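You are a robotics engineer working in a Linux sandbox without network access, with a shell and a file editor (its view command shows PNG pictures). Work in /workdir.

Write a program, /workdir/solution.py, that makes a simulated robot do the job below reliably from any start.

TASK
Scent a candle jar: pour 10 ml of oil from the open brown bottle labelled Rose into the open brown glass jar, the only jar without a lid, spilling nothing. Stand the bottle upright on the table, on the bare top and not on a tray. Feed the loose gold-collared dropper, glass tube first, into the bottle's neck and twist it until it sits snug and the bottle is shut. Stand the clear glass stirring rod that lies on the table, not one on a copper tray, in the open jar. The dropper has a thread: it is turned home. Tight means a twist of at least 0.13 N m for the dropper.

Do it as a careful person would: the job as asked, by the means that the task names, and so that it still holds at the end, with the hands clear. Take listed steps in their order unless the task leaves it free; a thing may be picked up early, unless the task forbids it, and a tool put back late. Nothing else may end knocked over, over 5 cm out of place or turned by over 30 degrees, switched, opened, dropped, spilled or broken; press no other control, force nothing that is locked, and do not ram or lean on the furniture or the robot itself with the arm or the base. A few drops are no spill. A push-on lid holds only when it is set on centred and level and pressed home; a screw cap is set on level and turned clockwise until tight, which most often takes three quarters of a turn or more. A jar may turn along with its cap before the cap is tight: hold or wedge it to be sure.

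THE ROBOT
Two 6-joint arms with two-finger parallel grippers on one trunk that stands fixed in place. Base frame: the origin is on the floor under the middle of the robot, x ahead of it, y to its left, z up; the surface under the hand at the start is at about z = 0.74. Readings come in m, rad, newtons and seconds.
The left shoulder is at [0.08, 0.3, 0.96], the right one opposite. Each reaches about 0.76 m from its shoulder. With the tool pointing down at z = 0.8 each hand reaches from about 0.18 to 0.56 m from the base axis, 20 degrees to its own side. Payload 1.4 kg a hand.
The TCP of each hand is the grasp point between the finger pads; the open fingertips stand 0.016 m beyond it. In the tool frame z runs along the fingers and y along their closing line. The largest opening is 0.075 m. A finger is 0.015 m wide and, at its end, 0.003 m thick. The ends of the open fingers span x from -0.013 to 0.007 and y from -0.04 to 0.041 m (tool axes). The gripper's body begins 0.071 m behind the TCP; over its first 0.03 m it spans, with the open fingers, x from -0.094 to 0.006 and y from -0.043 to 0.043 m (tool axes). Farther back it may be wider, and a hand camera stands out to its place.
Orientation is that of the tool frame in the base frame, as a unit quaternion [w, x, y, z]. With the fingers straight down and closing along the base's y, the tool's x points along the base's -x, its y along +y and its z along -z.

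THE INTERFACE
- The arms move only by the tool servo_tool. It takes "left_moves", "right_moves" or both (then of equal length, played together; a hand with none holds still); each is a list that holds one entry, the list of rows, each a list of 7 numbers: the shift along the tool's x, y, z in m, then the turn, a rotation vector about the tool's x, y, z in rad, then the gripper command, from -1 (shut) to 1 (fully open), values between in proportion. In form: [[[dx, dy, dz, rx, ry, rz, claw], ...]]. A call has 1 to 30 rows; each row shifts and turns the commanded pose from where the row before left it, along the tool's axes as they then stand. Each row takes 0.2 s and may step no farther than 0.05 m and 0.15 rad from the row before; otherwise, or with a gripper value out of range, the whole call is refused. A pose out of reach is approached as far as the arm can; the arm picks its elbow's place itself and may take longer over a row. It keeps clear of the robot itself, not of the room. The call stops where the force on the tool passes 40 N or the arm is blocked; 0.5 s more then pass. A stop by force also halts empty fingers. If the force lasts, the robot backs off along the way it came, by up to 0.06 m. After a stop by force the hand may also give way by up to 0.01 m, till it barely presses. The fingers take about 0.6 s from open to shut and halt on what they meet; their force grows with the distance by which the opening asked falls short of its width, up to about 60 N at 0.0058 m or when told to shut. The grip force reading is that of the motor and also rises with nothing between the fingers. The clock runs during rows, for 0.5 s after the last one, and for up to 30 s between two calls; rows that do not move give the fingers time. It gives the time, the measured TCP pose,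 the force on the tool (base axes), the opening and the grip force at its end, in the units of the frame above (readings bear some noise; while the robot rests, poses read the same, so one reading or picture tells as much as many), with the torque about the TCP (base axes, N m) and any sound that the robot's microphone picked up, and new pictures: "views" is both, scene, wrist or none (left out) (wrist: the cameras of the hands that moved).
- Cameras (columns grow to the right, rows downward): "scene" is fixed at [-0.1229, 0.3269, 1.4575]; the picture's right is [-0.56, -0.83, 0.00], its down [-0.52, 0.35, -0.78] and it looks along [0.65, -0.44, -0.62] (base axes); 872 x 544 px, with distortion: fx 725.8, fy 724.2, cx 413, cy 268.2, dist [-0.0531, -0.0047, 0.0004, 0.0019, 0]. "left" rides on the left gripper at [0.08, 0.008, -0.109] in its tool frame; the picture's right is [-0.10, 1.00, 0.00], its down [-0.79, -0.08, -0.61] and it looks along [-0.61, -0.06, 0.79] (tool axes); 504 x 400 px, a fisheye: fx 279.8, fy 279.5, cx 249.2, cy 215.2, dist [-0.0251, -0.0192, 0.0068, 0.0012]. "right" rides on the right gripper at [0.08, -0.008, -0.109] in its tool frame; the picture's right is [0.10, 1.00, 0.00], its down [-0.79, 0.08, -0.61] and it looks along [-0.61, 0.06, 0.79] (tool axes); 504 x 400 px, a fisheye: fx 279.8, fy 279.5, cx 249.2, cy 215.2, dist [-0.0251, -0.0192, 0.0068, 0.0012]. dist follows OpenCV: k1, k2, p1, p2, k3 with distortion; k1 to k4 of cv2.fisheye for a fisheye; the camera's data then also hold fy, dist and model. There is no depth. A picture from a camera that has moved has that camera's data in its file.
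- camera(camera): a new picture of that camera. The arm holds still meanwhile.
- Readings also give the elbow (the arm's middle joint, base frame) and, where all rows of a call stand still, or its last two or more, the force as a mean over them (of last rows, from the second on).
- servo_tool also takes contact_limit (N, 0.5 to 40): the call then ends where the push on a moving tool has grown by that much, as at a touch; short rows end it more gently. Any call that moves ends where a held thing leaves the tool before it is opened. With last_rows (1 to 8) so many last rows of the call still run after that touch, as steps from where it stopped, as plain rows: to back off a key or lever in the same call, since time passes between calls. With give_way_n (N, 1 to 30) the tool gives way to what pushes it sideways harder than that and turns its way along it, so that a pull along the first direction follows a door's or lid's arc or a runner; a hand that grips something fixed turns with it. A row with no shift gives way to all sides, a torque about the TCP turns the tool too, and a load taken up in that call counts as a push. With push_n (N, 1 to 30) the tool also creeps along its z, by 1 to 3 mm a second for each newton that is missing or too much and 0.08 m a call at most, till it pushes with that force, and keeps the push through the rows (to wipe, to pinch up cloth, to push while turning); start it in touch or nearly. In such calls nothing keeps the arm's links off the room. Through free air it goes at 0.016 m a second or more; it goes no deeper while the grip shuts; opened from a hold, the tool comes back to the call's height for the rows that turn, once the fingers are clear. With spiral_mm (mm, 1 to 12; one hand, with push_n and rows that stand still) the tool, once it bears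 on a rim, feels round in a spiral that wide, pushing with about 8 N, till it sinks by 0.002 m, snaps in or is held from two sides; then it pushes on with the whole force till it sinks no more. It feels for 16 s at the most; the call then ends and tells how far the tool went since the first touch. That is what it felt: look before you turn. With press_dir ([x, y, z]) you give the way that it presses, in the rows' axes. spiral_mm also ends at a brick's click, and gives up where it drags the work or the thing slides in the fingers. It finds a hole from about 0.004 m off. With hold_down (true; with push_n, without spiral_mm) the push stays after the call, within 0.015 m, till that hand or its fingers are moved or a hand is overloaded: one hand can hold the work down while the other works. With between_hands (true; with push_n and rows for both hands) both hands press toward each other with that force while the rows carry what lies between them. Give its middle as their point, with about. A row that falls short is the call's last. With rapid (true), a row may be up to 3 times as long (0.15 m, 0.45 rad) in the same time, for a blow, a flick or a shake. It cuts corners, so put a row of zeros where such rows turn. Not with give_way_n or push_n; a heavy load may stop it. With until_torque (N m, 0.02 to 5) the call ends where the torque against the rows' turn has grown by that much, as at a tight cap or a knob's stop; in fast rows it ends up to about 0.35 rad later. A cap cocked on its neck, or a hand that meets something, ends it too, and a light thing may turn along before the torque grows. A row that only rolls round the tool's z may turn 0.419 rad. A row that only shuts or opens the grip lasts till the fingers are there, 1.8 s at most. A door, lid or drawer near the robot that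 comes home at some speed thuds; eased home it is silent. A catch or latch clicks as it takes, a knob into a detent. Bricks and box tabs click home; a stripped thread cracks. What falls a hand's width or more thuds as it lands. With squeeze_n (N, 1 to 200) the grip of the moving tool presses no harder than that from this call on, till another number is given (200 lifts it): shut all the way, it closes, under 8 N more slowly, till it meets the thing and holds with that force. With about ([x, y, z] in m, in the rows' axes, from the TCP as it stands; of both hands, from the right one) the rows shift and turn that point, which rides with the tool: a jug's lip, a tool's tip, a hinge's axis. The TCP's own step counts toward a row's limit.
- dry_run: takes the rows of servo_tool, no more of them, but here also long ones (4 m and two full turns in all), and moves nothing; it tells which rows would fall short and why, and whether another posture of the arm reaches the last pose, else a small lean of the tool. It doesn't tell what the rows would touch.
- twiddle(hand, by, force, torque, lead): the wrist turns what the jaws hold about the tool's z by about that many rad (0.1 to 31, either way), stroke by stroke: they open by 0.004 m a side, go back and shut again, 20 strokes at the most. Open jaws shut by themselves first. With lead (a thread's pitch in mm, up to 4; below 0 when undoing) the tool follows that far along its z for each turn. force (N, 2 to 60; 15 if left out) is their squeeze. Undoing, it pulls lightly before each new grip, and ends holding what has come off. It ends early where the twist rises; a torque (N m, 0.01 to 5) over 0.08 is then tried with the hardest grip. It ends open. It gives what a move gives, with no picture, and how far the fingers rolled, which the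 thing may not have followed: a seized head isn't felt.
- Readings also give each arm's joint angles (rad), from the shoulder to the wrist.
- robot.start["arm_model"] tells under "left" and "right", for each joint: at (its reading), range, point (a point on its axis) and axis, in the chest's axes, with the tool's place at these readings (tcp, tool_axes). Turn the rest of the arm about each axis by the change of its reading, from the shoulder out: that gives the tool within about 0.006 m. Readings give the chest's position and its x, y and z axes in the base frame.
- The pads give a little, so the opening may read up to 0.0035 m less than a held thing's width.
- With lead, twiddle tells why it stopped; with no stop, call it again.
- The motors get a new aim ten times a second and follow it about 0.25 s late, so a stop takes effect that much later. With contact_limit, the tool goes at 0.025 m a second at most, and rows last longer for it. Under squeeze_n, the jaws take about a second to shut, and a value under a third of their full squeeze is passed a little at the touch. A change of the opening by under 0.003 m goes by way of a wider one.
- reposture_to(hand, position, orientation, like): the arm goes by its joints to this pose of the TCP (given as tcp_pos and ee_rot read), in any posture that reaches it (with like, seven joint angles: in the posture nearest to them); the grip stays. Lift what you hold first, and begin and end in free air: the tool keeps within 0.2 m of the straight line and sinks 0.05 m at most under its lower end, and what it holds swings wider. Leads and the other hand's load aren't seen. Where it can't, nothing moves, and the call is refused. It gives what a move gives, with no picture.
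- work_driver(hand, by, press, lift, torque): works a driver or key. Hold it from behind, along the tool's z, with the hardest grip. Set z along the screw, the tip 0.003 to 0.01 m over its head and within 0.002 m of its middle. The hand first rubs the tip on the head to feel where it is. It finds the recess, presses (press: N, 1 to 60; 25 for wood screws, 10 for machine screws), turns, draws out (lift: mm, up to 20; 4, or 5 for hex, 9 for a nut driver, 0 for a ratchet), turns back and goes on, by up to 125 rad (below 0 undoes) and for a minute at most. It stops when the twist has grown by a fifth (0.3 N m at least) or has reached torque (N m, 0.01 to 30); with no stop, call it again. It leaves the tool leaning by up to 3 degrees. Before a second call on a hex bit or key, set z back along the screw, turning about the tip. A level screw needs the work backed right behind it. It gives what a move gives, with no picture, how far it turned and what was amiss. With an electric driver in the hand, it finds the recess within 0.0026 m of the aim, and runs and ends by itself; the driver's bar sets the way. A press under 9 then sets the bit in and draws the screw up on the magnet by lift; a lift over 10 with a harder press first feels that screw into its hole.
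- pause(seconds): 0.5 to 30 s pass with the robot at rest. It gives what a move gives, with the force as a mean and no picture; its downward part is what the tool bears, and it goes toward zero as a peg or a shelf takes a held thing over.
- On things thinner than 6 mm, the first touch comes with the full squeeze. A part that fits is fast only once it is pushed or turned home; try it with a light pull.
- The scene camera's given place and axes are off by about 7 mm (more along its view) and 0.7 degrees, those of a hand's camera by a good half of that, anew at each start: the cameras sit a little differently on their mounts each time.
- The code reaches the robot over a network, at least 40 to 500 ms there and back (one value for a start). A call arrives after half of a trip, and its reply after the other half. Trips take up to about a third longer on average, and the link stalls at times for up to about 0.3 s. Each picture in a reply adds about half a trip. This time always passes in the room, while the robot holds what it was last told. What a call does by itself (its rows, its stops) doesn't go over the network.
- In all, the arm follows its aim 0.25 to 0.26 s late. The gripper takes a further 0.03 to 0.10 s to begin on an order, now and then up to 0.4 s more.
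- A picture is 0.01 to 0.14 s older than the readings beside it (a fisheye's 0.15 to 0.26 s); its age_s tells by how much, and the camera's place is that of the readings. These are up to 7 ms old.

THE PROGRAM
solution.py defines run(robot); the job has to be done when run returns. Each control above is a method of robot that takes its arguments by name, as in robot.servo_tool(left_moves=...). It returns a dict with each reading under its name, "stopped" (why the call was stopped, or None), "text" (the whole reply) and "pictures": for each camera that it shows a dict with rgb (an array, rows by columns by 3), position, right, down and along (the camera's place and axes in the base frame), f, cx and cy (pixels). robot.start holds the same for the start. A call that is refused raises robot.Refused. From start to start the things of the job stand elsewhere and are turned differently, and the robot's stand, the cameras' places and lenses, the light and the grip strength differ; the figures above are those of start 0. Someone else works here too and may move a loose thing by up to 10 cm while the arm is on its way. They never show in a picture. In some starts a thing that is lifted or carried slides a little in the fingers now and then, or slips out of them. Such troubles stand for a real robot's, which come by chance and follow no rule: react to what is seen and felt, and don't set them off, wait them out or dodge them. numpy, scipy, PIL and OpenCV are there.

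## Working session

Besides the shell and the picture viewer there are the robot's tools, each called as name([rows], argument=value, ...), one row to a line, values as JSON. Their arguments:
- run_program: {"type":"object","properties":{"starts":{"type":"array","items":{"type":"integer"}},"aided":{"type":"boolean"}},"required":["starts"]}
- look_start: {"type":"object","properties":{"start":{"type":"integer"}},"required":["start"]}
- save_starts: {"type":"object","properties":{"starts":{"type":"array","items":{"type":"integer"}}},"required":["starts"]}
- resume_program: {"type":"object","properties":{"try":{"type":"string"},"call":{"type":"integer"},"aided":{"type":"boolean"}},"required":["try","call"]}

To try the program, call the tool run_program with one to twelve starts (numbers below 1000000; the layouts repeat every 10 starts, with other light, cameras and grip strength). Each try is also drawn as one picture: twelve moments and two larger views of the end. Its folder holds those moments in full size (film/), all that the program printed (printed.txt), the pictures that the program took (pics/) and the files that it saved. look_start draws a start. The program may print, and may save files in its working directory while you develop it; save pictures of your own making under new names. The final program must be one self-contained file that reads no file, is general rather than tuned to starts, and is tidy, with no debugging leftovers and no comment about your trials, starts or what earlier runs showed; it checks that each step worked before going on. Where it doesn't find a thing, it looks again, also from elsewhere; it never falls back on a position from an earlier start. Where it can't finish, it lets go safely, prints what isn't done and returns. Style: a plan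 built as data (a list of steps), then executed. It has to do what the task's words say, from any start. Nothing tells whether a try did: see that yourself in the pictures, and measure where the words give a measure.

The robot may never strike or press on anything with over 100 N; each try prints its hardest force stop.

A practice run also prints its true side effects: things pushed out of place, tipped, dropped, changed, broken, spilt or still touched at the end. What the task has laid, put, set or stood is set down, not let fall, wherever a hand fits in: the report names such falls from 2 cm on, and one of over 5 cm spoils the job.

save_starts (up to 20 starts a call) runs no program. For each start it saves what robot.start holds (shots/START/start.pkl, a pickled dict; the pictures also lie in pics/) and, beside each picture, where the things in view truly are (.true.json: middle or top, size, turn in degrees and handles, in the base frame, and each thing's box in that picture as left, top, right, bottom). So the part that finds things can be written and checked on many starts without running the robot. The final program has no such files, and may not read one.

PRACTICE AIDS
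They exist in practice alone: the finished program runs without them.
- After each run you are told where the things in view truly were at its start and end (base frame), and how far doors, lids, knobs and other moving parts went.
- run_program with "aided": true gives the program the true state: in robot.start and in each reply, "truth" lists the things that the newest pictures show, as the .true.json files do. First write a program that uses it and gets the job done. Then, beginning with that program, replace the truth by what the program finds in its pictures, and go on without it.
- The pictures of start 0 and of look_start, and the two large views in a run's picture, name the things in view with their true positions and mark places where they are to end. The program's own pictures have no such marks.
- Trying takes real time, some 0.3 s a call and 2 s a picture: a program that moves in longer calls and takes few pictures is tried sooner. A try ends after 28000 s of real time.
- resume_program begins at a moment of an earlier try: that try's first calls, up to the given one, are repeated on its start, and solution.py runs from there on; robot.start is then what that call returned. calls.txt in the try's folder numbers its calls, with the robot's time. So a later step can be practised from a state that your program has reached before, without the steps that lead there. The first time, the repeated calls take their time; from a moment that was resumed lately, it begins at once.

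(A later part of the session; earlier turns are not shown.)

View /tmp/m0.png

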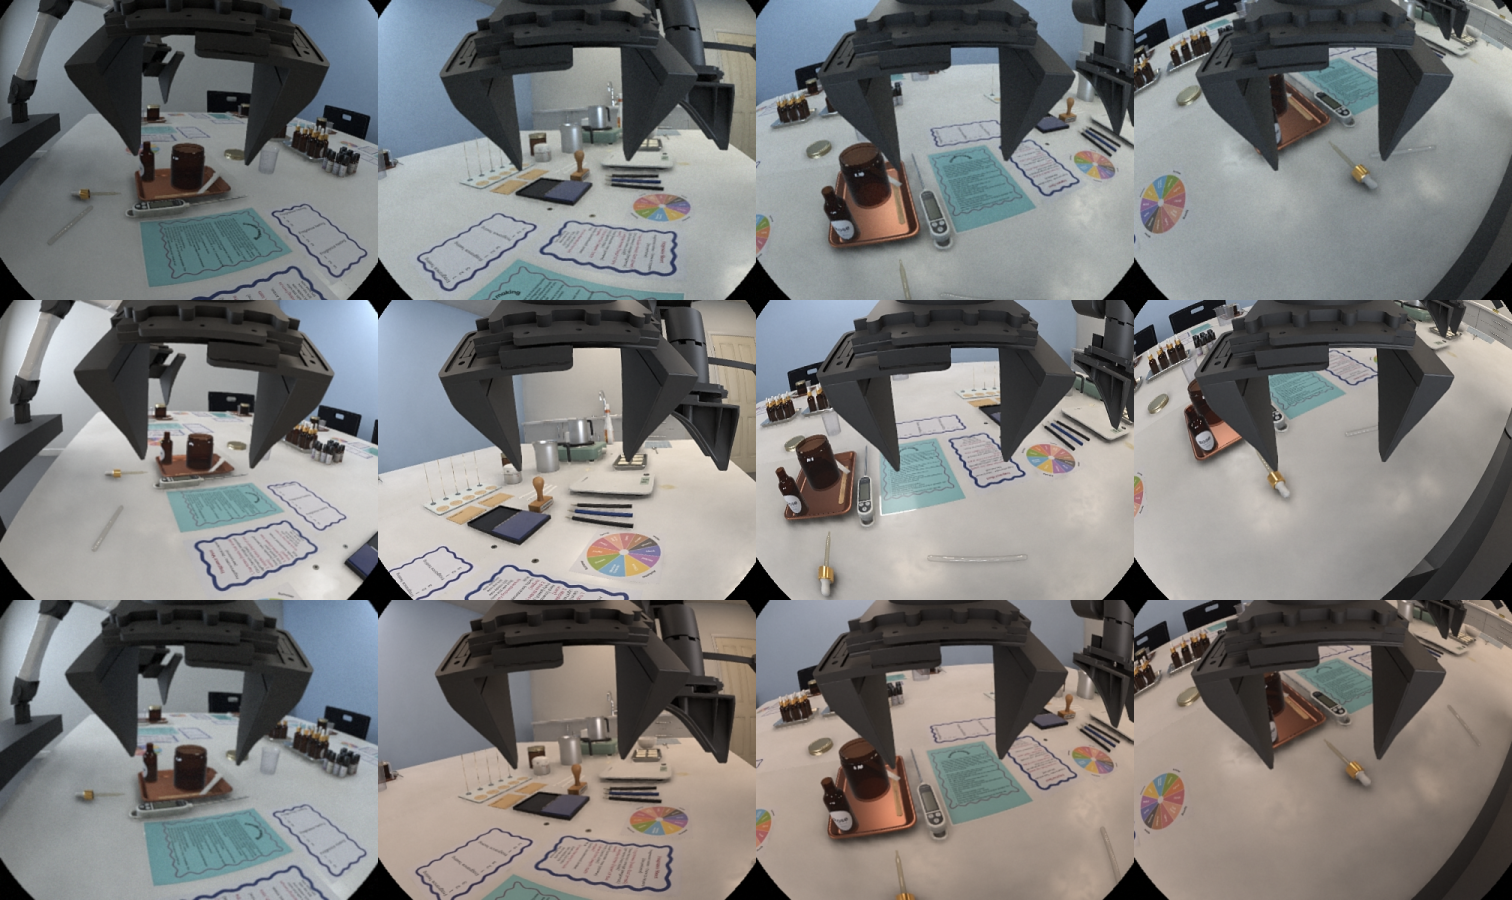

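```bash
cd /workdir; ls; ls dev runs; wc -l dev/*.py; cat dev/base.py
```

```text
dev
pics
runs
shots
solution.py
start0
dev:
a1.py
a2.py
a3.py
a4.py
a5.py
a6.py
a7.py
a8.py
a9.py
ba0.py
base.py
base0.py
build.py
calib.py
devtools.py
e1.py
e2.py
e3.py
fake.py
k1.py
motion.py
motion0.py
offline.py
show.py
survey.py

runs:
002_start0
003_start3
003_start4
003_start8
004_start3
005_start3
006_start0
006_start1
006_start14
006_start2
006_start3
006_start5
006_start6
006_start8
   23 dev/a1.py
    8 dev/a2.py
   34 dev/a3.py
   38 dev/a4.py
   16 dev/a5.py
   23 dev/a6.py
   11 dev/a7.py
   11 dev/a8.py
    5 dev/a9.py
  105 dev/ba0.py
  184 dev/base.py
  147 dev/base0.py
    5 dev/build.py
   35 dev/calib.py
   35 dev/devtools.py
   22 dev/e1.py
   29 dev/e2.py
    6 dev/e3.py
   25 dev/fake.py
   24 dev/k1.py
  218 dev/motion.py
   51 dev/motion0.py
   28 dev/offline.py
   16 dev/show.py
  191 dev/survey.py
 1290 total
import numpy as np
import cv2
from scipy.optimize import least_squares
from scipy.spatial.transform import Rotation

UP = np.array([0.0, 0.0, 1.0])
DEG = np.pi / 180
TABLE = 0.74
SIDES = ("left", "right")


def unit(v):
    v = np.asarray(v, float)
    return v / np.linalg.norm(v, axis=-1, keepdims=True)


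def turn(vec):
    return cv2.Rodrigues(np.asarray(vec, float))[0]


def turn_vec(rot):
    return cv2.Rodrigues(np.ascontiguousarray(rot))[0].ravel()


def cross(a, b):
    a, b = np.asarray(a), np.asarray(b)
    return a[..., [1, 2, 0]] * b[..., [2, 0, 1]] - a[..., [2, 0, 1]] * b[..., [1, 2, 0]]


def frame(rot=None, pos=None):
    out = np.eye(4)
    if rot is not None:
        out[:3, :3] = rot
    if pos is not None:
        out[:3, 3] = pos
    return out


def inverse(pose):
    return frame(pose[:3, :3].T, -pose[:3, :3].T @ pose[:3, 3])


def apply(pose, points):
    return np.asarray(points, float) @ pose[:3, :3].T + pose[:3, 3]


def shifted(pose, by):
    return frame(pose[:3, :3], pose[:3, 3] + by)


def heading(yaw):
    return np.array([np.cos(yaw), np.sin(yaw), 0.0])


def tool_rot(yaw, dip):
    """Tool axes for fingers that point along `yaw`, `dip` below the horizon, and close level."""
    z = heading(yaw) * np.cos(dip) - UP * np.sin(dip)
    y = heading(yaw + np.pi / 2)
    return np.column_stack([cross(y, z), y, z])


class View:
    """A picture with its lens and its pose."""

    def __init__(self, picture):
        self.rgb = np.asarray(picture["rgb"], np.uint8)
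        self.focal = np.array([picture["f"], picture.get("fy", picture["f"])])
        self.centre = np.array([picture["cx"], picture["cy"]])
        self.fisheye = picture.get("model") == "fisheye"
        self.dist = np.asarray(picture.get("dist", np.zeros(5)), float)
        u, _, vt = np.linalg.svd(np.column_stack([picture[k] for k in ("right", "down", "along")]))
        self.pose = frame(u @ vt, picture["position"])

    def distort(self, xy):
        k1, k2, p1, p2, k3 = self.dist
        x, y = xy[..., 0], xy[..., 1]
        r2 = np.minimum(x * x + y * y, 2.0)
        gain = 1 + r2 * (k1 + r2 * (k2 + r2 * k3))
        return np.stack([x * gain + 2 * p1 * x * y + p2 * (r2 + 2 * x * x),
                         y * gain + 2 * p2 * x * y + p1 * (r2 + 2 * y * y)], -1)

    def bend(self, angle):
        k1, k2, k3, k4 = self.dist
        a2 = angle * angle
        return angle * (1 + a2 * (k1 + a2 * (k2 + a2 * (k3 + a2 * k4))))

    def pixels(self, local):
        if self.fisheye:
            radius = np.hypot(local[..., 0], local[..., 1]) + 1e-12
            flat = local[..., :2] * (self.bend(np.arctan2(radius, local[..., 2])) / radius)[..., None]
        else:
            flat = self.distort(local[..., :2] / np.maximum(local[..., 2:], 1e-3))
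        return flat * self.focal + self.centre

    def project(self, points, pose=None):
        return self.pixels(apply(inverse(self.pose if pose is None else pose), points))

    def local_rays(self, pixels):
        flat = (np.asarray(pixels, float) - self.centre) / self.focal
        if self.fisheye:
            radius = np.linalg.norm(flat, axis=-1, keepdims=True) + 1e-12
            angle = radius.copy()
            for _ in range(10):
                angle += radius - self.bend(angle)
            return np.concatenate([flat / radius * np.sin(angle), np.cos(angle)], -1)
        xy = flat.copy()
        for _ in range(8):
            xy += flat - self.distort(xy)
        return unit(np.concatenate([xy, np.ones_like(xy[..., :1])], -1))

    def rays(self, pixels):
        return self.local_rays(pixels) @ self.pose[:3, :3].T

    def on_level(self, pixels, z):
        rays = self.rays(pixels)
        return self.pose[:3, 3] + rays * ((z - self.pose[2, 3]) / np.minimum(rays[..., 2:], -1e-3))


class Chain:
    """One arm's kinematics: as its motors report it, and as it truly stands."""

    OFFSET, SAG, MOUNT, BASE, LINKS = slice(0, 6), slice(6, 12), slice(12, 18), slice(18, 24), slice(24, 28)
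    USUAL = np.r_[np.zeros(6), np.array([0, 0.045, 0, 0.4, 0.25, 0]) * DEG, np.zeros(16)]
    SPREAD = np.r_[np.array([1, 1, 1, 4, 2, 2.5, 0.01, 0.02, 0.05, 0.25, 0.2, 0.01]) * DEG,
                   [0.35 * DEG] * 3, [0.0035] * 3, np.array([0.25, 0.7, 0.01]) * DEG, [0.002, 0.002, 0.005],
                   [0.0015] * 4]
    BACKLASH = np.array([0.15, 0.05, 0.02, 0.02, 0.04, 0.05]) * DEG
    MASSES = np.array([0.1, 1.47, 0.98, 0.47, 0.4, 0.6])

    def __init__(self, model, chest):
        self.live = [i for i, axis in enumerate(model["axis"]) if np.any(axis)]
        self.axes = unit(np.array(model["axis"])[self.live]) @ chest[:3, :3].T
        self.points = apply(chest, np.array(model["point"])[self.live])
        self.rest = np.array(model["at"])[self.live]
        self.low, self.high = np.array(model["range"])[self.live].T
        u, _, vt = np.linalg.svd(np.array(model["tool_axes"]).T)
        self.tool = chest @ frame(u @ vt, model["tcp"])
        self.errors = self.USUAL.copy()

    def reported(self, joints):
        """The tool's pose, and each joint's point and axis, by the motors' reckoning."""
        rot, pos, points, axes = np.eye(3), np.zeros(3), [], []
        for axis, point, angle in zip(self.axes, self.points, joints - self.rest):
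            points.append(rot @ point + pos)
            axes.append(rot @ axis)
            rot = rot @ turn(axis * angle)
            pos = points[-1] - rot @ point
        return frame(rot, pos) @ self.tool, np.array(points), np.array(axes)

    def load(self, joints):
        tool, points, axes = self.reported(joints)
        centres = (points + np.vstack([points[1:], apply(tool, [-0.044, 0, -0.05])])) / 2
        beyond = np.cumsum(self.MASSES[::-1])[::-1, None]
        moment = np.cumsum((centres * self.MASSES[:, None])[::-1], 0)[::-1] - beyond * points
        return np.sum(axes * cross(moment, -9.81 * UP), 1)

    def actual(self, joints, play=0.0):
        """Like `reported`, with the errors that the survey has found."""
        errors = self.errors
        tool, points, axes = self.reported(joints + errors[self.OFFSET] + errors[self.SAG] * self.load(joints) + play)
        lean = turn(errors[self.BASE][:3])
        base = frame(lean, points[0] - lean @ points[0] + errors[self.BASE][3:])
        tool = shifted(tool, errors[self.LINKS] @ unit(np.diff(points[1:], axis=0)))
        return base @ tool, apply(base, points), axes @ lean.T

    def solve(self, goal, seed, forward=None):
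        """Joint angles that bring the tool to the pose, or None."""
        joints, before = np.array(seed, float), np.inf
        for count in range(40):
            pose, points, axes = (forward or self.actual)(joints)
            miss = np.r_[goal[:3, 3] - pose[:3, 3], 0.2 * turn_vec(goal[:3, :3] @ pose[:3, :3].T)]
            size = np.linalg.norm(miss)
            if size < 5e-5:
                return joints
            if count > 8 and size > 0.98 * before:
                break
            jac = np.vstack([cross(axes, pose[:3, 3] - points).T, 0.2 * axes.T])
            step = np.linalg.solve(jac.T @ jac + 1e-5 * np.eye(6), jac.T @ miss)
            joints = np.clip(joints + step * min(1.0, 0.4 / np.abs(step).max()), self.low - 0.1, self.high + 0.1)
            before = size
        return None

    def margin(self, joints):
        return -1.0 if joints is None else float(np.minimum(joints - self.low, self.high - joints).min())
```

```bash
cd /workdir/dev; cat survey.py; cat motion.py
```

```text
from base import *  # DEV


class Plan:
    """A picture redrawn as seen straight from above, at the height of the table."""

    PITCH = 0.0015
    CORNER = np.array([0.1, -0.7])
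    SHAPE = (560, 930)
    GRID = np.dstack([*(np.indices(SHAPE) * PITCH + CORNER[:, None, None]), np.full(SHAPE, TABLE)])

    def __init__(self, view):
        self.view, self.pose = view, view.pose.copy()
        grey = cv2.cvtColor(view.rgb, cv2.COLOR_RGB2GRAY).astype(np.float32)
        dark = (cv2.blur(grey, (3, 3)) < 0.5 * np.percentile(grey, 75)).astype(np.uint8)
        dark = cv2.dilate(cv2.morphologyEx(dark, cv2.MORPH_OPEN, np.ones((9, 9))), np.ones((5, 5)))
        pixels = view.project(self.GRID).astype(np.float32)
        flat = cv2.remap(np.log(grey + 20), pixels, None, cv2.INTER_LINEAR, borderMode=cv2.BORDER_REPLICATE)
        seen = cv2.remap(1 - dark, pixels, None, cv2.INTER_NEAREST)
        seen &= np.sum((self.GRID - self.pose[:3, 3]) ** 2, -1) < 0.0032 * view.focal[0] * (self.pose[2, 3] - TABLE)
        self.detail = cv2.GaussianBlur(flat, (0, 0), 0.9) - cv2.GaussianBlur(flat, (0, 0), 4)
        self.usable = cv2.erode(seen, np.ones((21, 21)), borderValue=0) & (cv2.blur(abs(self.detail), (15, 15)) > 0.01)

    def rays(self, cells):
        points = np.c_[cells[:, ::-1] * self.PITCH + self.CORNER, np.full(len(cells), TABLE)]
        return unit(apply(inverse(self.pose), points))

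    @staticmethod
    def track(first, second, cells, half, reach):
        """Where patches of the first drawing lie in the second."""
        found, edge = [], half + reach
        for x, y in cells.astype(int):
            window = second[max(y - edge, 0):y + edge + 1, max(x - edge, 0):x + edge + 1]
            if min(window.shape) <= 2 * edge:
                continue
            score = cv2.matchTemplate(window, first[y - half:y + half + 1, x - half:x + half + 1], cv2.TM_CCOEFF_NORMED)
            _, best, _, (i, j) = cv2.minMaxLoc(score)
            if best < 0.65 or min(i, j) == 0 or max(i, j) == 2 * reach:
                continue
            s = score[j - 1:j + 2, i - 1:i + 2].astype(float)
            mixed = (s[2, 2] + s[0, 0] - s[0, 2] - s[2, 0]) / 4
            curve = np.array([[s[1, 2] + s[1, 0] - 2 * best, mixed], [mixed, s[2, 1] + s[0, 1] - 2 * best]])
            if np.linalg.eigvalsh(curve)[1] < -0.02:
                fine = np.linalg.solve(curve, [s[1, 0] - s[1, 2], s[0, 1] - s[2, 1]]) / 2
                found.append([[x, y], fine + [x + i - reach, y + j - reach]])
        return np.array(found, float).reshape(-1, 2, 2).transpose(1, 0, 2)

    def match(self, other):
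        """Pairs of rays, one of each camera, that meet the same spots of the table; or None."""
        cells = cv2.goodFeaturesToTrack(self.detail, 120, 0.02, 9, mask=self.usable & other.usable, blockSize=9)
        if cells is None:
            return None
        warp = np.eye(3)
        for half, reach, slack in ((13, 34, 1.5), (10, 4, 0.5)):
            second = cv2.warpPerspective(other.detail, warp, self.SHAPE[::-1], flags=cv2.INTER_CUBIC | cv2.WARP_INVERSE_MAP)
            here, there = self.track(self.detail, second, cells[:, 0], half, reach)
            if len(here) < 16:
                return None
            there = cv2.perspectiveTransform(there[None].copy(), warp)[0]
            warp, good = cv2.findHomography(here.copy(), there, cv2.RANSAC, slack)
            if warp is None or good.sum() < 16:
                return None
        good = good.ravel() > 0
        return (self.rays(here[good]), other.rays(there[good])) if good.mean() > 0.4 else None


class Survey:
    """Finds the errors of both arms and all cameras from the flat print that the pictures share."""

    PLAY = np.array([0.08, 0.05, 0.05, 0.08, 0.08, 0.08]) * DEG
    SCENE = np.r_[[0.7 * DEG] * 3, [0.008] * 3]
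    PRINT = TABLE + 0.0005

    def __init__(self, chains, mounts):
        self.chains, self.given_mounts = chains, mounts
        self.views, self.plans, self.pairs, self.tips = [], [], [], {}

    def mount(self, side):
        error = self.chains[side].errors[Chain.MOUNT]
        return self.given_mounts[side] @ frame(turn(error[:3]), error[3:])

    def place(self, view):
        """Sets the view's pose, and how that changes with the arm's errors and with its own."""
        if view.side is None:
            view.pose = frame(turn(view.own[:3]) @ view.given[:3, :3], view.given[:3, 3] + view.own[3:])
            view.change = np.hstack([np.zeros((6, len(Chain.USUAL))), np.eye(6)])
            return
        chain = self.chains[view.side]
        view.tool, points, axes = chain.actual(view.joints, view.play + view.own)
        view.pose = view.tool @ self.mount(view.side)
        rot, pos, zero = view.pose[:3, :3], view.pose[:3, 3], np.zeros((3, 3))
        joints = np.vstack([axes.T, cross(axes, pos - points).T])
        base = np.block([[np.eye(3), zero], [cross(np.eye(3), pos - points[0]).T, np.eye(3)]])
        links = np.vstack([np.zeros((3, 4)), unit(np.diff(points[1:], axis=0)).T])
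        mount = np.block([[rot, zero], [zero, rot]])
        view.change = np.hstack([joints, joints * chain.load(view.joints), mount, base, links, joints])

    def view(self, picture, side=None, joints=None, play=0.0):
        view = View(picture)
        view.side, view.given, view.own, view.play = side, view.pose, np.zeros(6), play
        if side:
            chain = self.chains[side]
            exact = chain.solve(view.given @ inverse(self.given_mounts[side]), joints, chain.reported)
            view.joints = joints if exact is None else exact
        self.place(view)
        return view

    def add(self, *views):
        """Ties the views to earlier ones and fits all errors anew."""
        found = []
        for view in views:
            plan = Plan(view)
            shared = np.array([cv2.countNonZero(plan.usable & other.usable) for other in self.plans])
            ranked = {side: [k for k in np.argsort(-shared) if self.views[k].side == side] for side in (*SIDES, None)}
            for index in [k for side, ks in ranked.items() for k in ks[:3 if side == view.side else 2]]:
                rays = plan.match(self.plans[index]) if shared[index] > 1000 else None
                if rays is not None:
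                    found.append((len(self.views), index, *rays))
            self.views.append(view)
            self.plans.append(plan)
        for pair in sorted(found, key=lambda pair: -len(pair[2])):
            self.tie(pair)

    def tie(self, pair):
        """Keeps a pair of views' matches if they agree with all that is known."""
        state, before = self.state(), self.refine()
        self.pairs.append(pair)
        for scale in (100, 100, 3, 0.5, 0.3):
            after = self.refine(scale)
        if after - before > 35 + 0.5 * len(pair[2]):
            self.pairs.pop()
            self.restore(state)

    def tied(self, side):
        """How many of this hand's views are tied to others."""
        return len({k for pair in self.pairs for k in pair[:2] if self.views[k].side == side})

    def state(self):
        return np.concatenate([self.chains[s].errors - Chain.USUAL for s in SIDES] + [v.own for v in self.views])

    def restore(self, state):
        count = 2 * len(Chain.USUAL)
        for side, errors in zip(SIDES, state[:count].reshape(2, -1)):
            self.chains[side].errors = Chain.USUAL + errors
        for view, own in zip(self.views, state[count:].reshape(-1, 6)):
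            view.own = own
            self.place(view)

    def footprints(self, view, rays):
        """Where rays meet the table, how that changes with the camera's pose, and a pixel's size there."""
        rays = rays @ view.pose[:3, :3].T
        reach = rays * ((self.PRINT - view.pose[2, 3]) / rays[:, 2:])
        slide = np.eye(3)[:2] - (rays[:, :2] / rays[:, 2:])[..., None] * UP
        swing = cross(np.eye(3), reach[:, None]).transpose(0, 2, 1)
        size = np.linalg.norm(reach, axis=1) / np.sqrt(abs(rays[:, 2])) / view.focal[0]
        return (view.pose[:3, 3] + reach)[:, :2], np.concatenate([slide @ swing, slide], -1), size

    def refine(self, newest_scale=0.3):
        """One robust Gauss-Newton step; gives the misfit before it."""
        count = len(Chain.USUAL)
        arm_slots = {"left": np.arange(count), "right": count + np.arange(count), None: np.arange(count)}
        spread = np.concatenate([Chain.SPREAD] * 2 + [self.PLAY if v.side else self.SCENE for v in self.views])
        state = self.state()
        normal, slope, misfit = np.diag(spread ** -2.0), state / spread ** 2, np.sum((state / spread) ** 2)
        change = np.zeros((6 * len(self.views), len(state)))
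        for i, view in enumerate(self.views):
            change[6 * i:6 * i + 6, np.r_[arm_slots[view.side], 2 * count + 6 * i + np.arange(6)]] = view.change
        pose_normal, pose_slope = np.zeros((len(change), len(change))), np.zeros(len(change))
        for (i, j, first, second), scale in zip(self.pairs, [0.3] * (len(self.pairs) - 1) + [newest_scale]):
            ends = [self.footprints(self.views[k], rays) for k, rays in ((i, first), (j, second))]
            miss, size = ends[0][0] - ends[1][0], np.hypot(ends[0][2], ends[1][2])
            jac = np.concatenate([ends[0][1], -ends[1][1]], -1)
            for column, k, end in zip((5, 11), (i, j), ends):
                jac[..., column] -= miss * ((end[2] / size) ** 2 / (self.views[k].pose[2, 3] - TABLE))[:, None]
            pixels = np.linalg.norm(miss, axis=1) / size
            weight = 1 / (0.3 * size * np.sqrt(1 + (pixels / scale) ** 2))
            misfit += np.sum(np.log1p((pixels / 0.3) ** 2))
            jac, slots = (jac * weight[:, None, None]).reshape(-1, 12), np.r_[6 * i:6 * i + 6, 6 * j:6 * j + 6]
            pose_normal[np.ix_(slots, slots)] += jac.T @ jac
            pose_slope[slots] += jac.T @ (miss * weight[:, None]).ravel()
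        normal += change.T @ pose_normal @ change
        slope += change.T @ pose_slope
        for side, (view, points, pixels) in self.tips.items():
            mount, slots = self.mount(side), arm_slots[side][Chain.MOUNT]
            at = view.project(points, mount).ravel()
            jac = np.array([view.project(points, mount @ frame(turn(d[:3]), d[3:])).ravel() - at for d in np.eye(6) * 1e-4]).T / 1e-4
            normal[np.ix_(slots, slots)] += jac.T @ jac / 0.5 ** 2
            slope[slots] += jac.T @ (at - pixels.ravel()) / 0.5 ** 2
            misfit += np.sum((at - pixels.ravel()) ** 2) / 0.5 ** 2
        self.restore(state - np.linalg.solve(normal, slope))
        return misfit
from survey import *  # DEV

WIDE = 0.075


class Trouble(Exception):
    """A step has not worked."""


def blend(start, end, share):
    rot = start[:3, :3] @ turn(share * turn_vec(start[:3, :3].T @ end[:3, :3]))
    return frame(rot, start[:3, 3] + share * (end[:3, 3] - start[:3, 3]))


def apart(first, second):
    """Distance and angle between two poses."""
    return np.linalg.norm(first[:3, 3] - second[:3, 3]), np.linalg.norm(turn_vec(first[:3, :3].T @ second[:3, :3]))


def line(start, end, step=0.015, swing=0.08):
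    distance, angle = apart(start, end)
    count = max(1, int(np.ceil(max(distance / step, angle / swing))))
    return [blend(start, end, (i + 1) / count) for i in range(count)]


def turned(pose, point, vec):
    rot = turn(vec)
    return frame(rot, point - rot @ point) @ pose


def hand_balls(opening):
    """Balls (x, y, z, radius) in the tool frame that cover the gripper and its camera."""
    half = opening / 2
    side = np.array([[0, half + 0.002, 0.011, 0.005], [-0.004, half + 0.003, -0.004, 0.008],
                     [-0.003, half + 0.007, -0.024, 0.011], [-0.02, half + 0.005, -0.024, 0.009],
                     [-0.006, half + 0.012, -0.052, 0.016], [-0.04, half + 0.01, -0.052, 0.015],
                     [-0.014, 0.032, -0.085, 0.02], [-0.044, 0.032, -0.085, 0.022], [-0.076, 0.032, -0.085, 0.02]])
    middle = [[-0.014, 0, -0.085, 0.02], [-0.076, 0, -0.085, 0.02], [-0.044, 0, -0.125, 0.036], [-0.044, 0, -0.17, 0.04],
              [0.03, 0, -0.125, 0.012], [0.087, 0, -0.118, 0.02]]
    return np.vstack([side, side * [1, -1, 1, 1], middle])


class Arm:
    def __init__(self, side, start):
        self.side, self.sign = side, 1 if side == "left" else -1
        self.chain = Chain(start["arm_model"][side], frame(np.array(start["chest axes"]).T, start["chest position"]))
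        self.joints, self.play = self.chain.rest, np.zeros(6)
        self.opening, self.burden = WIDE, np.zeros((0, 4))
        self.read(start)
        self.aim = self.joints

    def read(self, reply):
        def get(name):
            return np.array(reply[f"{self.side}_{name}"])

        self.reading = frame(Rotation.from_quat(np.roll(get("ee_rot"), -1)).as_matrix(), get("tcp_pos"))
        self.width, self.force, self.torque = float(get("grip_width")), get("contact_force"), get("wrist_torque")
        coarse = get("joint angles")[self.chain.live]
        joints = self.chain.solve(self.reading, coarse, self.chain.reported)
        joints = coarse if joints is None else joints
        self.play = np.clip(self.play - (joints - self.joints), -Chain.BACKLASH, Chain.BACKLASH)
        self.joints = joints

    def pose(self):
        return self.chain.actual(self.joints, self.play)[0]

    def aimed_pose(self):
        return self.chain.actual(self.aim)[0]

    def reach(self, pose):
        """The posture for a pose that is farthest from the joints' ends, or None."""
        found = [self.chain.solve(pose, self.chain.rest)]
        if self.chain.margin(found[0]) < 0:
            found.append(self.chain.solve(pose, self.joints))
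        best = max(found, key=self.chain.margin)
        return best if self.chain.margin(best) > 0.01 else None

    def follow(self, poses, joints=None):
        """Postures along a row of poses, or None."""
        path = [self.aim if joints is None else joints]
        for pose in poses:
            path.append(self.chain.solve(pose, path[-1]))
            if self.chain.margin(path[-1]) < 0:
                return None
        return path[1:]

    def balls(self, joints, opening=None, laden=True):
        tool, points, _ = self.chain.actual(joints)
        hand = hand_balls(max(self.opening, self.width) if opening is None else opening)
        hand = np.vstack([hand, self.burden]) if laden else hand
        links = np.vstack([np.linspace(points[1], points[2], 4), np.linspace(points[2], points[3], 5)[1:], points[4]])
        return np.vstack([np.c_[apply(tool, hand[:, :3]), hand[:, 3]], np.c_[links, np.full(len(links), 0.04)]])

    def row(self, joints):
        step = inverse(self.chain.reported(self.aim)[0]) @ self.chain.reported(joints)[0]
        self.aim = joints
        return [float(v) for v in (*step[:3, 3], *turn_vec(step[:3, :3]), np.clip(2 * self.opening / WIDE - 1, -1, 1))]


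def gap(first, second):
    """The least room between two sets of balls."""
    return float((np.linalg.norm(first[:, None, :3] - second[:, :3], axis=-1) - first[:, 3:] - second[:, 3]).min())


def room(balls, posts):
    """The least room between balls and the table or upright cylinders (x, y, radius, top) on it."""
    least = (balls[:, 2] - balls[:, 3]).min() - TABLE
    for x, y, radius, top in posts:
        beside, above = np.hypot(balls[:, 0] - x, balls[:, 1] - y) - radius, balls[:, 2] - top
        least = min(least, (np.hypot(np.maximum(beside, 0), np.maximum(above, 0)) - balls[:, 3]).min())
    return float(least)


class Rig:
    """The robot, moved in true coordinates."""

    def __init__(self, robot):
        self.robot, self.posts = robot, {}
        self.arms = {side: Arm(side, robot.start) for side in SIDES}
        mounts = {side: inverse(arm.reading) @ View(robot.start["pictures"][side]).pose for side, arm in self.arms.items()}
        self.survey = Survey({side: arm.chain for side, arm in self.arms.items()}, mounts)
        self.reply = robot.start

    def other(self, arm):
        return self.arms["right" if arm.side == "left" else "left"]

    def call(self, control, **arguments):
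        self.reply = getattr(self.robot, control)(**arguments)
        for arm in self.arms.values():
            arm.read(self.reply)
        return self.reply

    def view(self, picture, camera):
        arm = self.arms.get(camera)
        return self.survey.view(picture, camera, arm.joints, arm.play) if arm else self.survey.view(picture)

    def look(self, camera, tie=False):
        view = self.view(self.robot.camera(camera=camera)["pictures"][camera], camera)
        if tie:
            self.survey.add(view)
        return view

    def play(self, paths, **options):
        """Runs the arms through their postures together; gives the reason if they were stopped."""
        count = max(map(len, paths.values()))
        rows = {arm: [] for arm in paths}
        for i in range(count):
            ends = {arm: (arm.aim, path[min(i, len(path) - 1)]) for arm, path in paths.items()}
            spans = [apart(*(arm.chain.reported(q)[0] for q in pair)) for arm, pair in ends.items()]
            parts = max(1, int(np.ceil(np.max(np.array(spans) / [0.04, 0.13]))))
            for arm, (start, end) in ends.items():
                rows[arm] += [arm.row(q) for q in np.linspace(start, end, parts + 1)[1:]]
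        for i in range(0, max(map(len, rows.values())), 30):
            stopped = self.call("servo_tool", **{f"{arm.side}_moves": [rows[arm][i:i + 30]] for arm in paths}, **options)["stopped"]
            if stopped:
                for arm in paths:
                    arm.aim = arm.joints
                return stopped
        return None

    def glide(self, arm, *goals, step=0.015, swing=0.08, **options):
        """Moves the tool along straight lines through the goals."""
        starts = [arm.aimed_pose(), *goals]
        path = arm.follow([pose for start, end in zip(starts, goals) for pose in line(start, end, step, swing)])
        if path is None:
            raise Trouble(f"the {arm.side} hand cannot reach along its way")
        return self.play({arm: path}, **options)

    def settle(self, arm, goal, within=0.001, tries=3):
        """Takes out what the soft joints have left of the way to the goal."""
        for _ in range(tries):
            distance, angle = apart(arm.pose(), goal)
            wanted = arm.chain.solve(goal, arm.joints)
            if wanted is None or distance + 0.05 * angle < within:
                break
            aim = arm.aim + 0.8 * (wanted - arm.joints - arm.play)
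            self.play({arm: [np.clip(np.clip(aim, wanted - 0.04, wanted + 0.04), arm.chain.low, arm.chain.high)]})

    def grip(self, arm, opening, **options):
        arm.opening = opening
        self.play({arm: [arm.aim] * 2}, **options)
        return arm.width

    def clearance(self, arm, joints, opening=None, laden=True, ignore=()):
        balls, other = arm.balls(joints, opening, laden), self.other(arm)
        posts = [post for name, post in self.posts.items() if name not in ignore]
        return min(room(balls, posts), gap(balls, other.balls(other.joints)))

    def route(self, arm, goal):
        """Postures that lead clear of everything to the goal posture, or None."""
        def raised(joints, height):
            pose = arm.chain.actual(joints)[0]
            for lift in (height, height / 2):
                found = arm.chain.solve(shifted(pose, lift * UP), joints)
                if found is not None:
                    return np.clip(found, arm.chain.low + 0.02, arm.chain.high - 0.02)
            return joints

        need = min(0.025, self.clearance(arm, arm.aim) - 0.002, self.clearance(arm, goal) - 0.002)
        detours = [[], [raised((arm.aim + goal) / 2, 0.06)]] + [[raised(arm.aim, h), raised(goal, h)] for h in (0.06, 0.12, 0.2)]
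        detours += [[raised(arm.aim, h), raised(arm.chain.rest, 0.1), raised(goal, h)] for h in (0.0, 0.1)]
        for detour in detours:
            stops, path = [arm.aim, *detour, goal], []
            for start, end in zip(stops, stops[1:]):
                path += list(np.linspace(start, end, 2 + int(np.max(abs(end - start) / [0.06, 0.08, 0.1, 0.1, 0.1, 0.11])))[1:])
            if all(self.clearance(arm, joints) > need for joints in path):
                return path
        return None

    def travel(self, arm, goal):
        """Goes to a pose or a posture by any clear way."""
        joints = arm.reach(goal) if np.ndim(goal) == 2 else goal
        path = None if joints is None else self.route(arm, joints)
        if path is None:
            raise Trouble(f"the {arm.side} hand finds no clear way")
        stopped = self.play({arm: path + path[-1:]})
        if stopped:
            raise Trouble(f"the {arm.side} hand was stopped on its way: {stopped}")
```

```bash
cd /workdir/dev; cat calib.py devtools.py e2.py e3.py build.py show.py offline.py fake.py
```

```text
from motion import *  # DEV
FINGERTIPS = np.array([[0.005, -0.0398, 0.016], [0.005, 0.0398, 0.016]])
SURVEY_POSES = [(0.46, 0.33, 0.92, 0, 80), (0.50, 0.36, 0.92, 45, 75), (0.47, 0.33, 0.91, 5, 50),
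                (0.50, 0.32, 0.92, -45, 80), (0.50, 0.26, 0.93, -95, 80), (0.47, 0.17, 0.93, -70, 52)]
def fingertip(grey, near):
    half, zoom = 28, 4
    x, y = np.round(near).astype(int) - half
    patch = cv2.resize(cv2.GaussianBlur(grey, (0, 0), 0.6)[y:y + 2 * half, x:x + 2 * half], None, fx=zoom, fy=zoom, interpolation=cv2.INTER_CUBIC)
    dark = (patch < (np.percentile(patch, 3) + np.median(patch)) / 2).astype(np.uint8)
    _, labels, stats, _ = cv2.connectedComponentsWithStats(dark)
    rows, columns = np.nonzero(labels == 1 + stats[1:, cv2.CC_STAT_AREA].argmax())
    return (np.array([columns[rows < rows.min() + 3 * zoom].mean(), rows.min()]) + 0.5) / zoom - 0.5 + [x, y]
def calibrate(rig):
    S = rig.survey
    S.add(*[rig.view(rig.robot.start["pictures"][c], c) for c in ("scene",) + SIDES])
    for x, y, z, yaw, dip in SURVEY_POSES:
        goals = {a: a.reach(frame(tool_rot(a.sign * yaw * DEG, dip * DEG), [x, a.sign * y, z])) for a in rig.arms.values()}
        rig.play({a: [q, q] for a, q in goals.items()}, views="wrist")
        vs = [rig.view(rig.reply["pictures"][s], s) for s in SIDES]
        P = [v.pose for v in vs]
        S.add(*vs)
        print([(sum(len(p[2]) for p in S.pairs if S.views[p[0]] is v), np.array(apart(p, v.pose)) * [1000, 57.3]) for p, v in zip(P, vs)])
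    for s in SIDES:
        vs = [v for v in S.views if v.side == s]
        grey = np.percentile([v.rgb.mean(-1) for v in vs], 70, axis=0).astype(np.float32)
        S.tips[s] = vs[0], FINGERTIPS, np.array([fingertip(grey, p) for p in vs[0].project(FINGERTIPS, S.mount(s))])
    for s in SIDES:
        a = rig.arms[s]
        rig.travel(rig.other(a), rig.other(a).chain.rest)
        for x, y, z, yaw, dip in [(0.54, -0.13, 0.92, -60, 44), (0.38, 0.0, 0.91, -10, 66), (0.30, 0.14, 0.89, -30, 85)]:
            rig.travel(a, frame(tool_rot(a.sign * yaw * DEG, dip * DEG), [x, a.sign * y, z]))
            v = rig.look(s); p = v.pose; S.add(v)
            print(s, sum(len(p[2]) for p in S.pairs if S.views[p[0]] is v), np.array(apart(p, v.pose)) * [1000, 57.3])
    rig.travel(a, a.chain.rest)
    for s in SIDES: e=S.chains[s].errors; print(s,e[:6]/DEG,e[12:15]/DEG,e[15:18]*1000,e[18:20]/DEG,e[21:]*1000)
from motion import *  # DEV
import pickle
np.set_printoptions(precision=4, suppress=True, linewidth=200)
class Proxy:
    def __init__(self, robot, n=0):
        self._r, self.n, self.start, self.Refused = robot, n, robot.start, robot.Refused
        self.truth = {}; self._t(robot.start)
    def _t(self, r):
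        for t in r.get("truth") or []: self.truth[t["name"]] = t
    def __getattr__(self, name):
        def f(**kw):
            self.n += 1
            r = getattr(self._r, name)(**kw); self._t(r)
            if r.get("stopped"): print("   stopped", self.n, r["stopped"])
            x = [l for l in r["text"].split("\n") if not l.startswith(("left_", "right_", "chest", "time_s", "taken", "left joints", "right joints"))]
            if x: print("   note", self.n, x)
            return r
        return f
class _P(pickle.Pickler):
    def persistent_id(self, o):
        if isinstance(o, Proxy): return "robot"
        if isinstance(o, type) and globals().get(o.__name__) is o and o is not Rotation: return o.__name__
def dump(o, name):
    with open(name, "wb") as f: _P(f).dump(o)
def load(name, robot=None, space=None):
    class U(pickle.Unpickler):
        def persistent_load(self, k): return robot if k == "robot" else (space or globals())[k]
    return U(open(name, "rb")).load()
def checkpoint(rig, o, name):
    print("CHECKPOINT", name, rig.robot.n); dump((rig.robot.n, o), name + ".ck")
def resume(robot, name):
    p = Proxy(robot); p.n, o = load(name, p); return o
SHOTS = []
def shot(rig, cam, tag, tie=False):
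    v = rig.look(cam, tie); SHOTS.append((tag, v, dict(rig.robot.truth), {s: a.pose() for s, a in rig.arms.items()})); return v
def run(robot):
  try:
    rig = Rig(Proxy(robot)); L, R = rig.arms["left"], rig.arms["right"]; T = rig.robot.truth
    calibrate(rig); checkpoint(rig, rig, "cal")
    b = np.array(T["dropper bottle"]["centre"]); j = np.array(T["candle jar"]["centre"])
    rig.posts = {"jar": (j[0], j[1], 0.036, 0.828), "bottle": (b[0], b[1], 0.0165, 0.832)}
    G = frame(tool_rot(-50 * DEG, 35 * DEG), [b[0], b[1], 0.742 + 0.04])
    pre = shifted(G, -0.05 * heading(-50 * DEG) + 0.02 * UP)
    L.opening = 0.06
    rig.travel(L, pre); shot(rig, "left", "pre"); print(T["dropper bottle"])
    rig.glide(L, G); print(apart(L.pose(), G)); rig.settle(L, G); print(apart(L.pose(), G)); shot(rig, "left", "at")
    print(rig.grip(L, 0)); shot(rig, "left", "grip"); print(T["dropper bottle"])
    H = inverse(L.pose()) @ frame(None, [b[0], b[1], 0.742])
    rig.glide(L, shifted(G, 0.11 * UP)); shot(rig, "left", "up"); print(T["dropper bottle"]); del rig.posts["bottle"]
    rig.travel(R, frame(tool_rot(50 * DEG, 60 * DEG), [j[0] - 0.03, j[1] - 0.11, 0.87]))
    lip = np.array([j[0], j[1] + 0.008, 0.85]); ax = heading(-10 * DEG)
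    P0 = frame(None, lip - 0.09 * UP) @ inverse(H)
    pose = lambda t: shifted(turned(P0, lip, ax * t * DEG), UP * 0.09 * max(0, np.cos(t * DEG)) ** 1.5)
    rig.glide(L, pose(0)); rig.glide(L, *[pose(t) for t in range(5, 46, 5)])
    checkpoint(rig, (rig, H, P0, lip, ax), "tilt")
    for t in range(50, 91, 5):
        rig.glide(L, pose(t), swing=0.02); rig.call("pause", seconds=1)
        shot(rig, "left", f"t{t}"); shot(rig, "right", f"t{t}")
        print(t, T["dropper bottle"], T["candle jar"], [k for k in rig.reply if "sound" in k])
    rig.glide(L, *[pose(t) for t in range(85, -1, -5)])
    rig.glide(L, shifted(G, 0.11 * UP)); shot(rig, "left", "up2"); shot(rig, "scene", "up2"); shot(rig, "right", "up2")
    rig.glide(L, G); rig.grip(L, 0.06); rig.glide(L, pre); shot(rig, "left", "end")
  finally:
    dump(SHOTS, "shots.pkl")
def run(robot):
    import io, contextlib
    rig = Rig(Proxy(robot))
    with open("cal.txt", "w") as f, contextlib.redirect_stdout(f):
        calibrate(rig)
    checkpoint(rig, rig, "cal")
import sys
out=[]
for f in sys.argv[1:]:
    out.append(''.join(l for l in open(f'/workdir/dev/{f}.py') if '# DEV' not in l).strip('\n'))
open('/workdir/solution.py','w').write('\n\n\n'.join(out)+'\n')
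import sys
from devtools import *
def sheet(ims,cols,path='/tmp/m0.png',scale=1.0):
    h=max(i.shape[0] for i in ims); w=max(i.shape[1] for i in ims)
    ims=[np.pad(i,((0,h-i.shape[0]),(0,w-i.shape[1]),(0,0))) for i in ims]
    ims+= [ims[0]*0]*(-len(ims)%cols)
    o=np.vstack([np.hstack(ims[i:i+cols]) for i in range(0,len(ims),cols)])
    cv2.imwrite(path,cv2.resize(o,None,fx=scale,fy=scale,interpolation=cv2.INTER_AREA if scale<1 else cv2.INTER_CUBIC)[...,::-1])
def lab(im,t):
    im=np.ascontiguousarray(im).copy(); cv2.putText(im,t,(5,18),0,0.55,(255,255,0),1); return im
if __name__=='__main__':
    S=load(f'../runs/{sys.argv[1]}/shots.pkl'); ims=[]
    for a in sys.argv[2:]:
        t,c=a.split(':'); v=[s[1] for s in S if s[0]==t and (s[1].side or 's')[0]==c][0]
        ims.append(lab(v.rgb[::-1,::-1] if v.side else cv2.resize(v.rgb,(504,314)),a))
    sheet(ims,3)
from show import *
from calib import *
import glob,json,os,types
def pics(run):
    for f in sorted(glob.glob(f'/workdir/runs/{run}/pics/*.json')):
        p=json.load(open(f)); p['rgb']=cv2.imread(f[:-4]+'png')[...,::-1].copy(); k,c=os.path.basename(f)[:-5].split('_'); yield int(k),c,p
def truth(n):
    return {x['name']:x for c in ['scene','left','right'] for x in json.load(open(f'/workdir/shots/{n%10}/pics/000_{c}.true.json'))['things']}
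if __name__=='__main__':
  for run in sys.argv[1:]:
    n=int(run.split('start')[1]); st=pickle.load(open(f'/workdir/shots/{n}/start.pkl','rb'))
    rig=Rig(types.SimpleNamespace(start=st)); S=rig.survey
    for k,c,p in sorted(pics(run),key=lambda t:(t[0],t[1]!='scene')):
        v=rig.view(p,c)
        if v.side:
            a=rig.arms[c]; v.play=np.clip(a.joints-v.joints,-Chain.BACKLASH,Chain.BACKLASH); a.aim=a.joints=v.joints; S.place(v)
        S.add(v)
    t={}
    for p in S.pairs:
        k=''.join(sorted((S.views[i].side or 's')[0] for i in p[:2])); t[k]=t.get(k,0)+1
    np.set_printoptions(precision=2)
    print(run,t,S.tied('left'),S.tied('right'),'prior',np.array([np.sum(((c.errors-c.USUAL)/c.SPREAD)**2) for c in S.chains.values()]),end=' ')
    for a in rig.arms.values():
        o=rig.other(a); o.joints=o.chain.rest
        q=a.chain.solve(frame(tool_rot(a.sign*-60*DEG,44*DEG),[0.54,-0.13*a.sign,0.92]),a.chain.rest)
        print(a.side,'margin %.2f'%a.chain.margin(q),'clear %.3f'%(rig.clearance(a,q) if q is not None else 9),end=' ')
    print()
    dump(S.views,f'/tmp/{run}.views')
import sys,pickle,json,runpy,os
from motion import *
class Fake:
    class Refused(Exception): pass
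    def __init__(s,n):
        s.start=pickle.load(open(f'/workdir/shots/{n}/start.pkl','rb'))
        s.start['truth']=[x for c in ['scene','left','right'] for x in json.load(open(f'/workdir/shots/{n}/pics/000_{c}.true.json'))['things']]
        s.arms={k:Arm(k,s.start) for k in SIDES}; s.pose={k:a.reading for k,a in s.arms.items()}; s.q={k:a.joints for k,a in s.arms.items()}
        s.C={k:inverse(a.reading)@View(s.start['pictures'][k]).pose for k,a in s.arms.items()}; s.w={k:0.075 for k in SIDES}
        for p in s.start['pictures'].values(): p['rgb']=p['rgb']*0+128; p['rgb'][190:]=20
    def reply(s):
        r=dict(s.start); r['pictures']={k:dict(p) for k,p in r['pictures'].items()}
        for k in SIDES:
            P=s.arms[k].chain.reported(s.q[k])[0]; r[k+'_tcp_pos']=P[:3,3]; r[k+'_ee_rot']=np.roll(Rotation.from_matrix(P[:3,:3]).as_quat(),1); r[k+'_joint angles']=np.insert(s.q[k],2,0); r[k+'_grip_width']=s.w[k]
            C=P@s.C[k]; r['pictures'][k].update(position=C[:3,3],right=C[:3,0],down=C[:3,1],along=C[:3,2])
        return r
    def servo_tool(s,**kw):
        for k in SIDES:
            for row in kw.get(k+'_moves',[[]])[0]:
                assert np.linalg.norm(row[:3])<=0.05 and np.linalg.norm(row[3:6])<=0.15,row
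                s.pose[k]=s.pose[k]@frame(turn(row[3:6]),row[:3]); c=s.arms[k].chain; s.q[k]=c.solve(s.pose[k],s.q[k],c.reported); s.w[k]=(row[6]+1)*0.0375
        return s.reply()
    def __getattr__(s,n): return lambda **k:s.reply()
if __name__=='__main__':
    os.chdir('/tmp'); runpy.run_path('/workdir/solution.py')['run'](Fake(int(sys.argv[1])))
```

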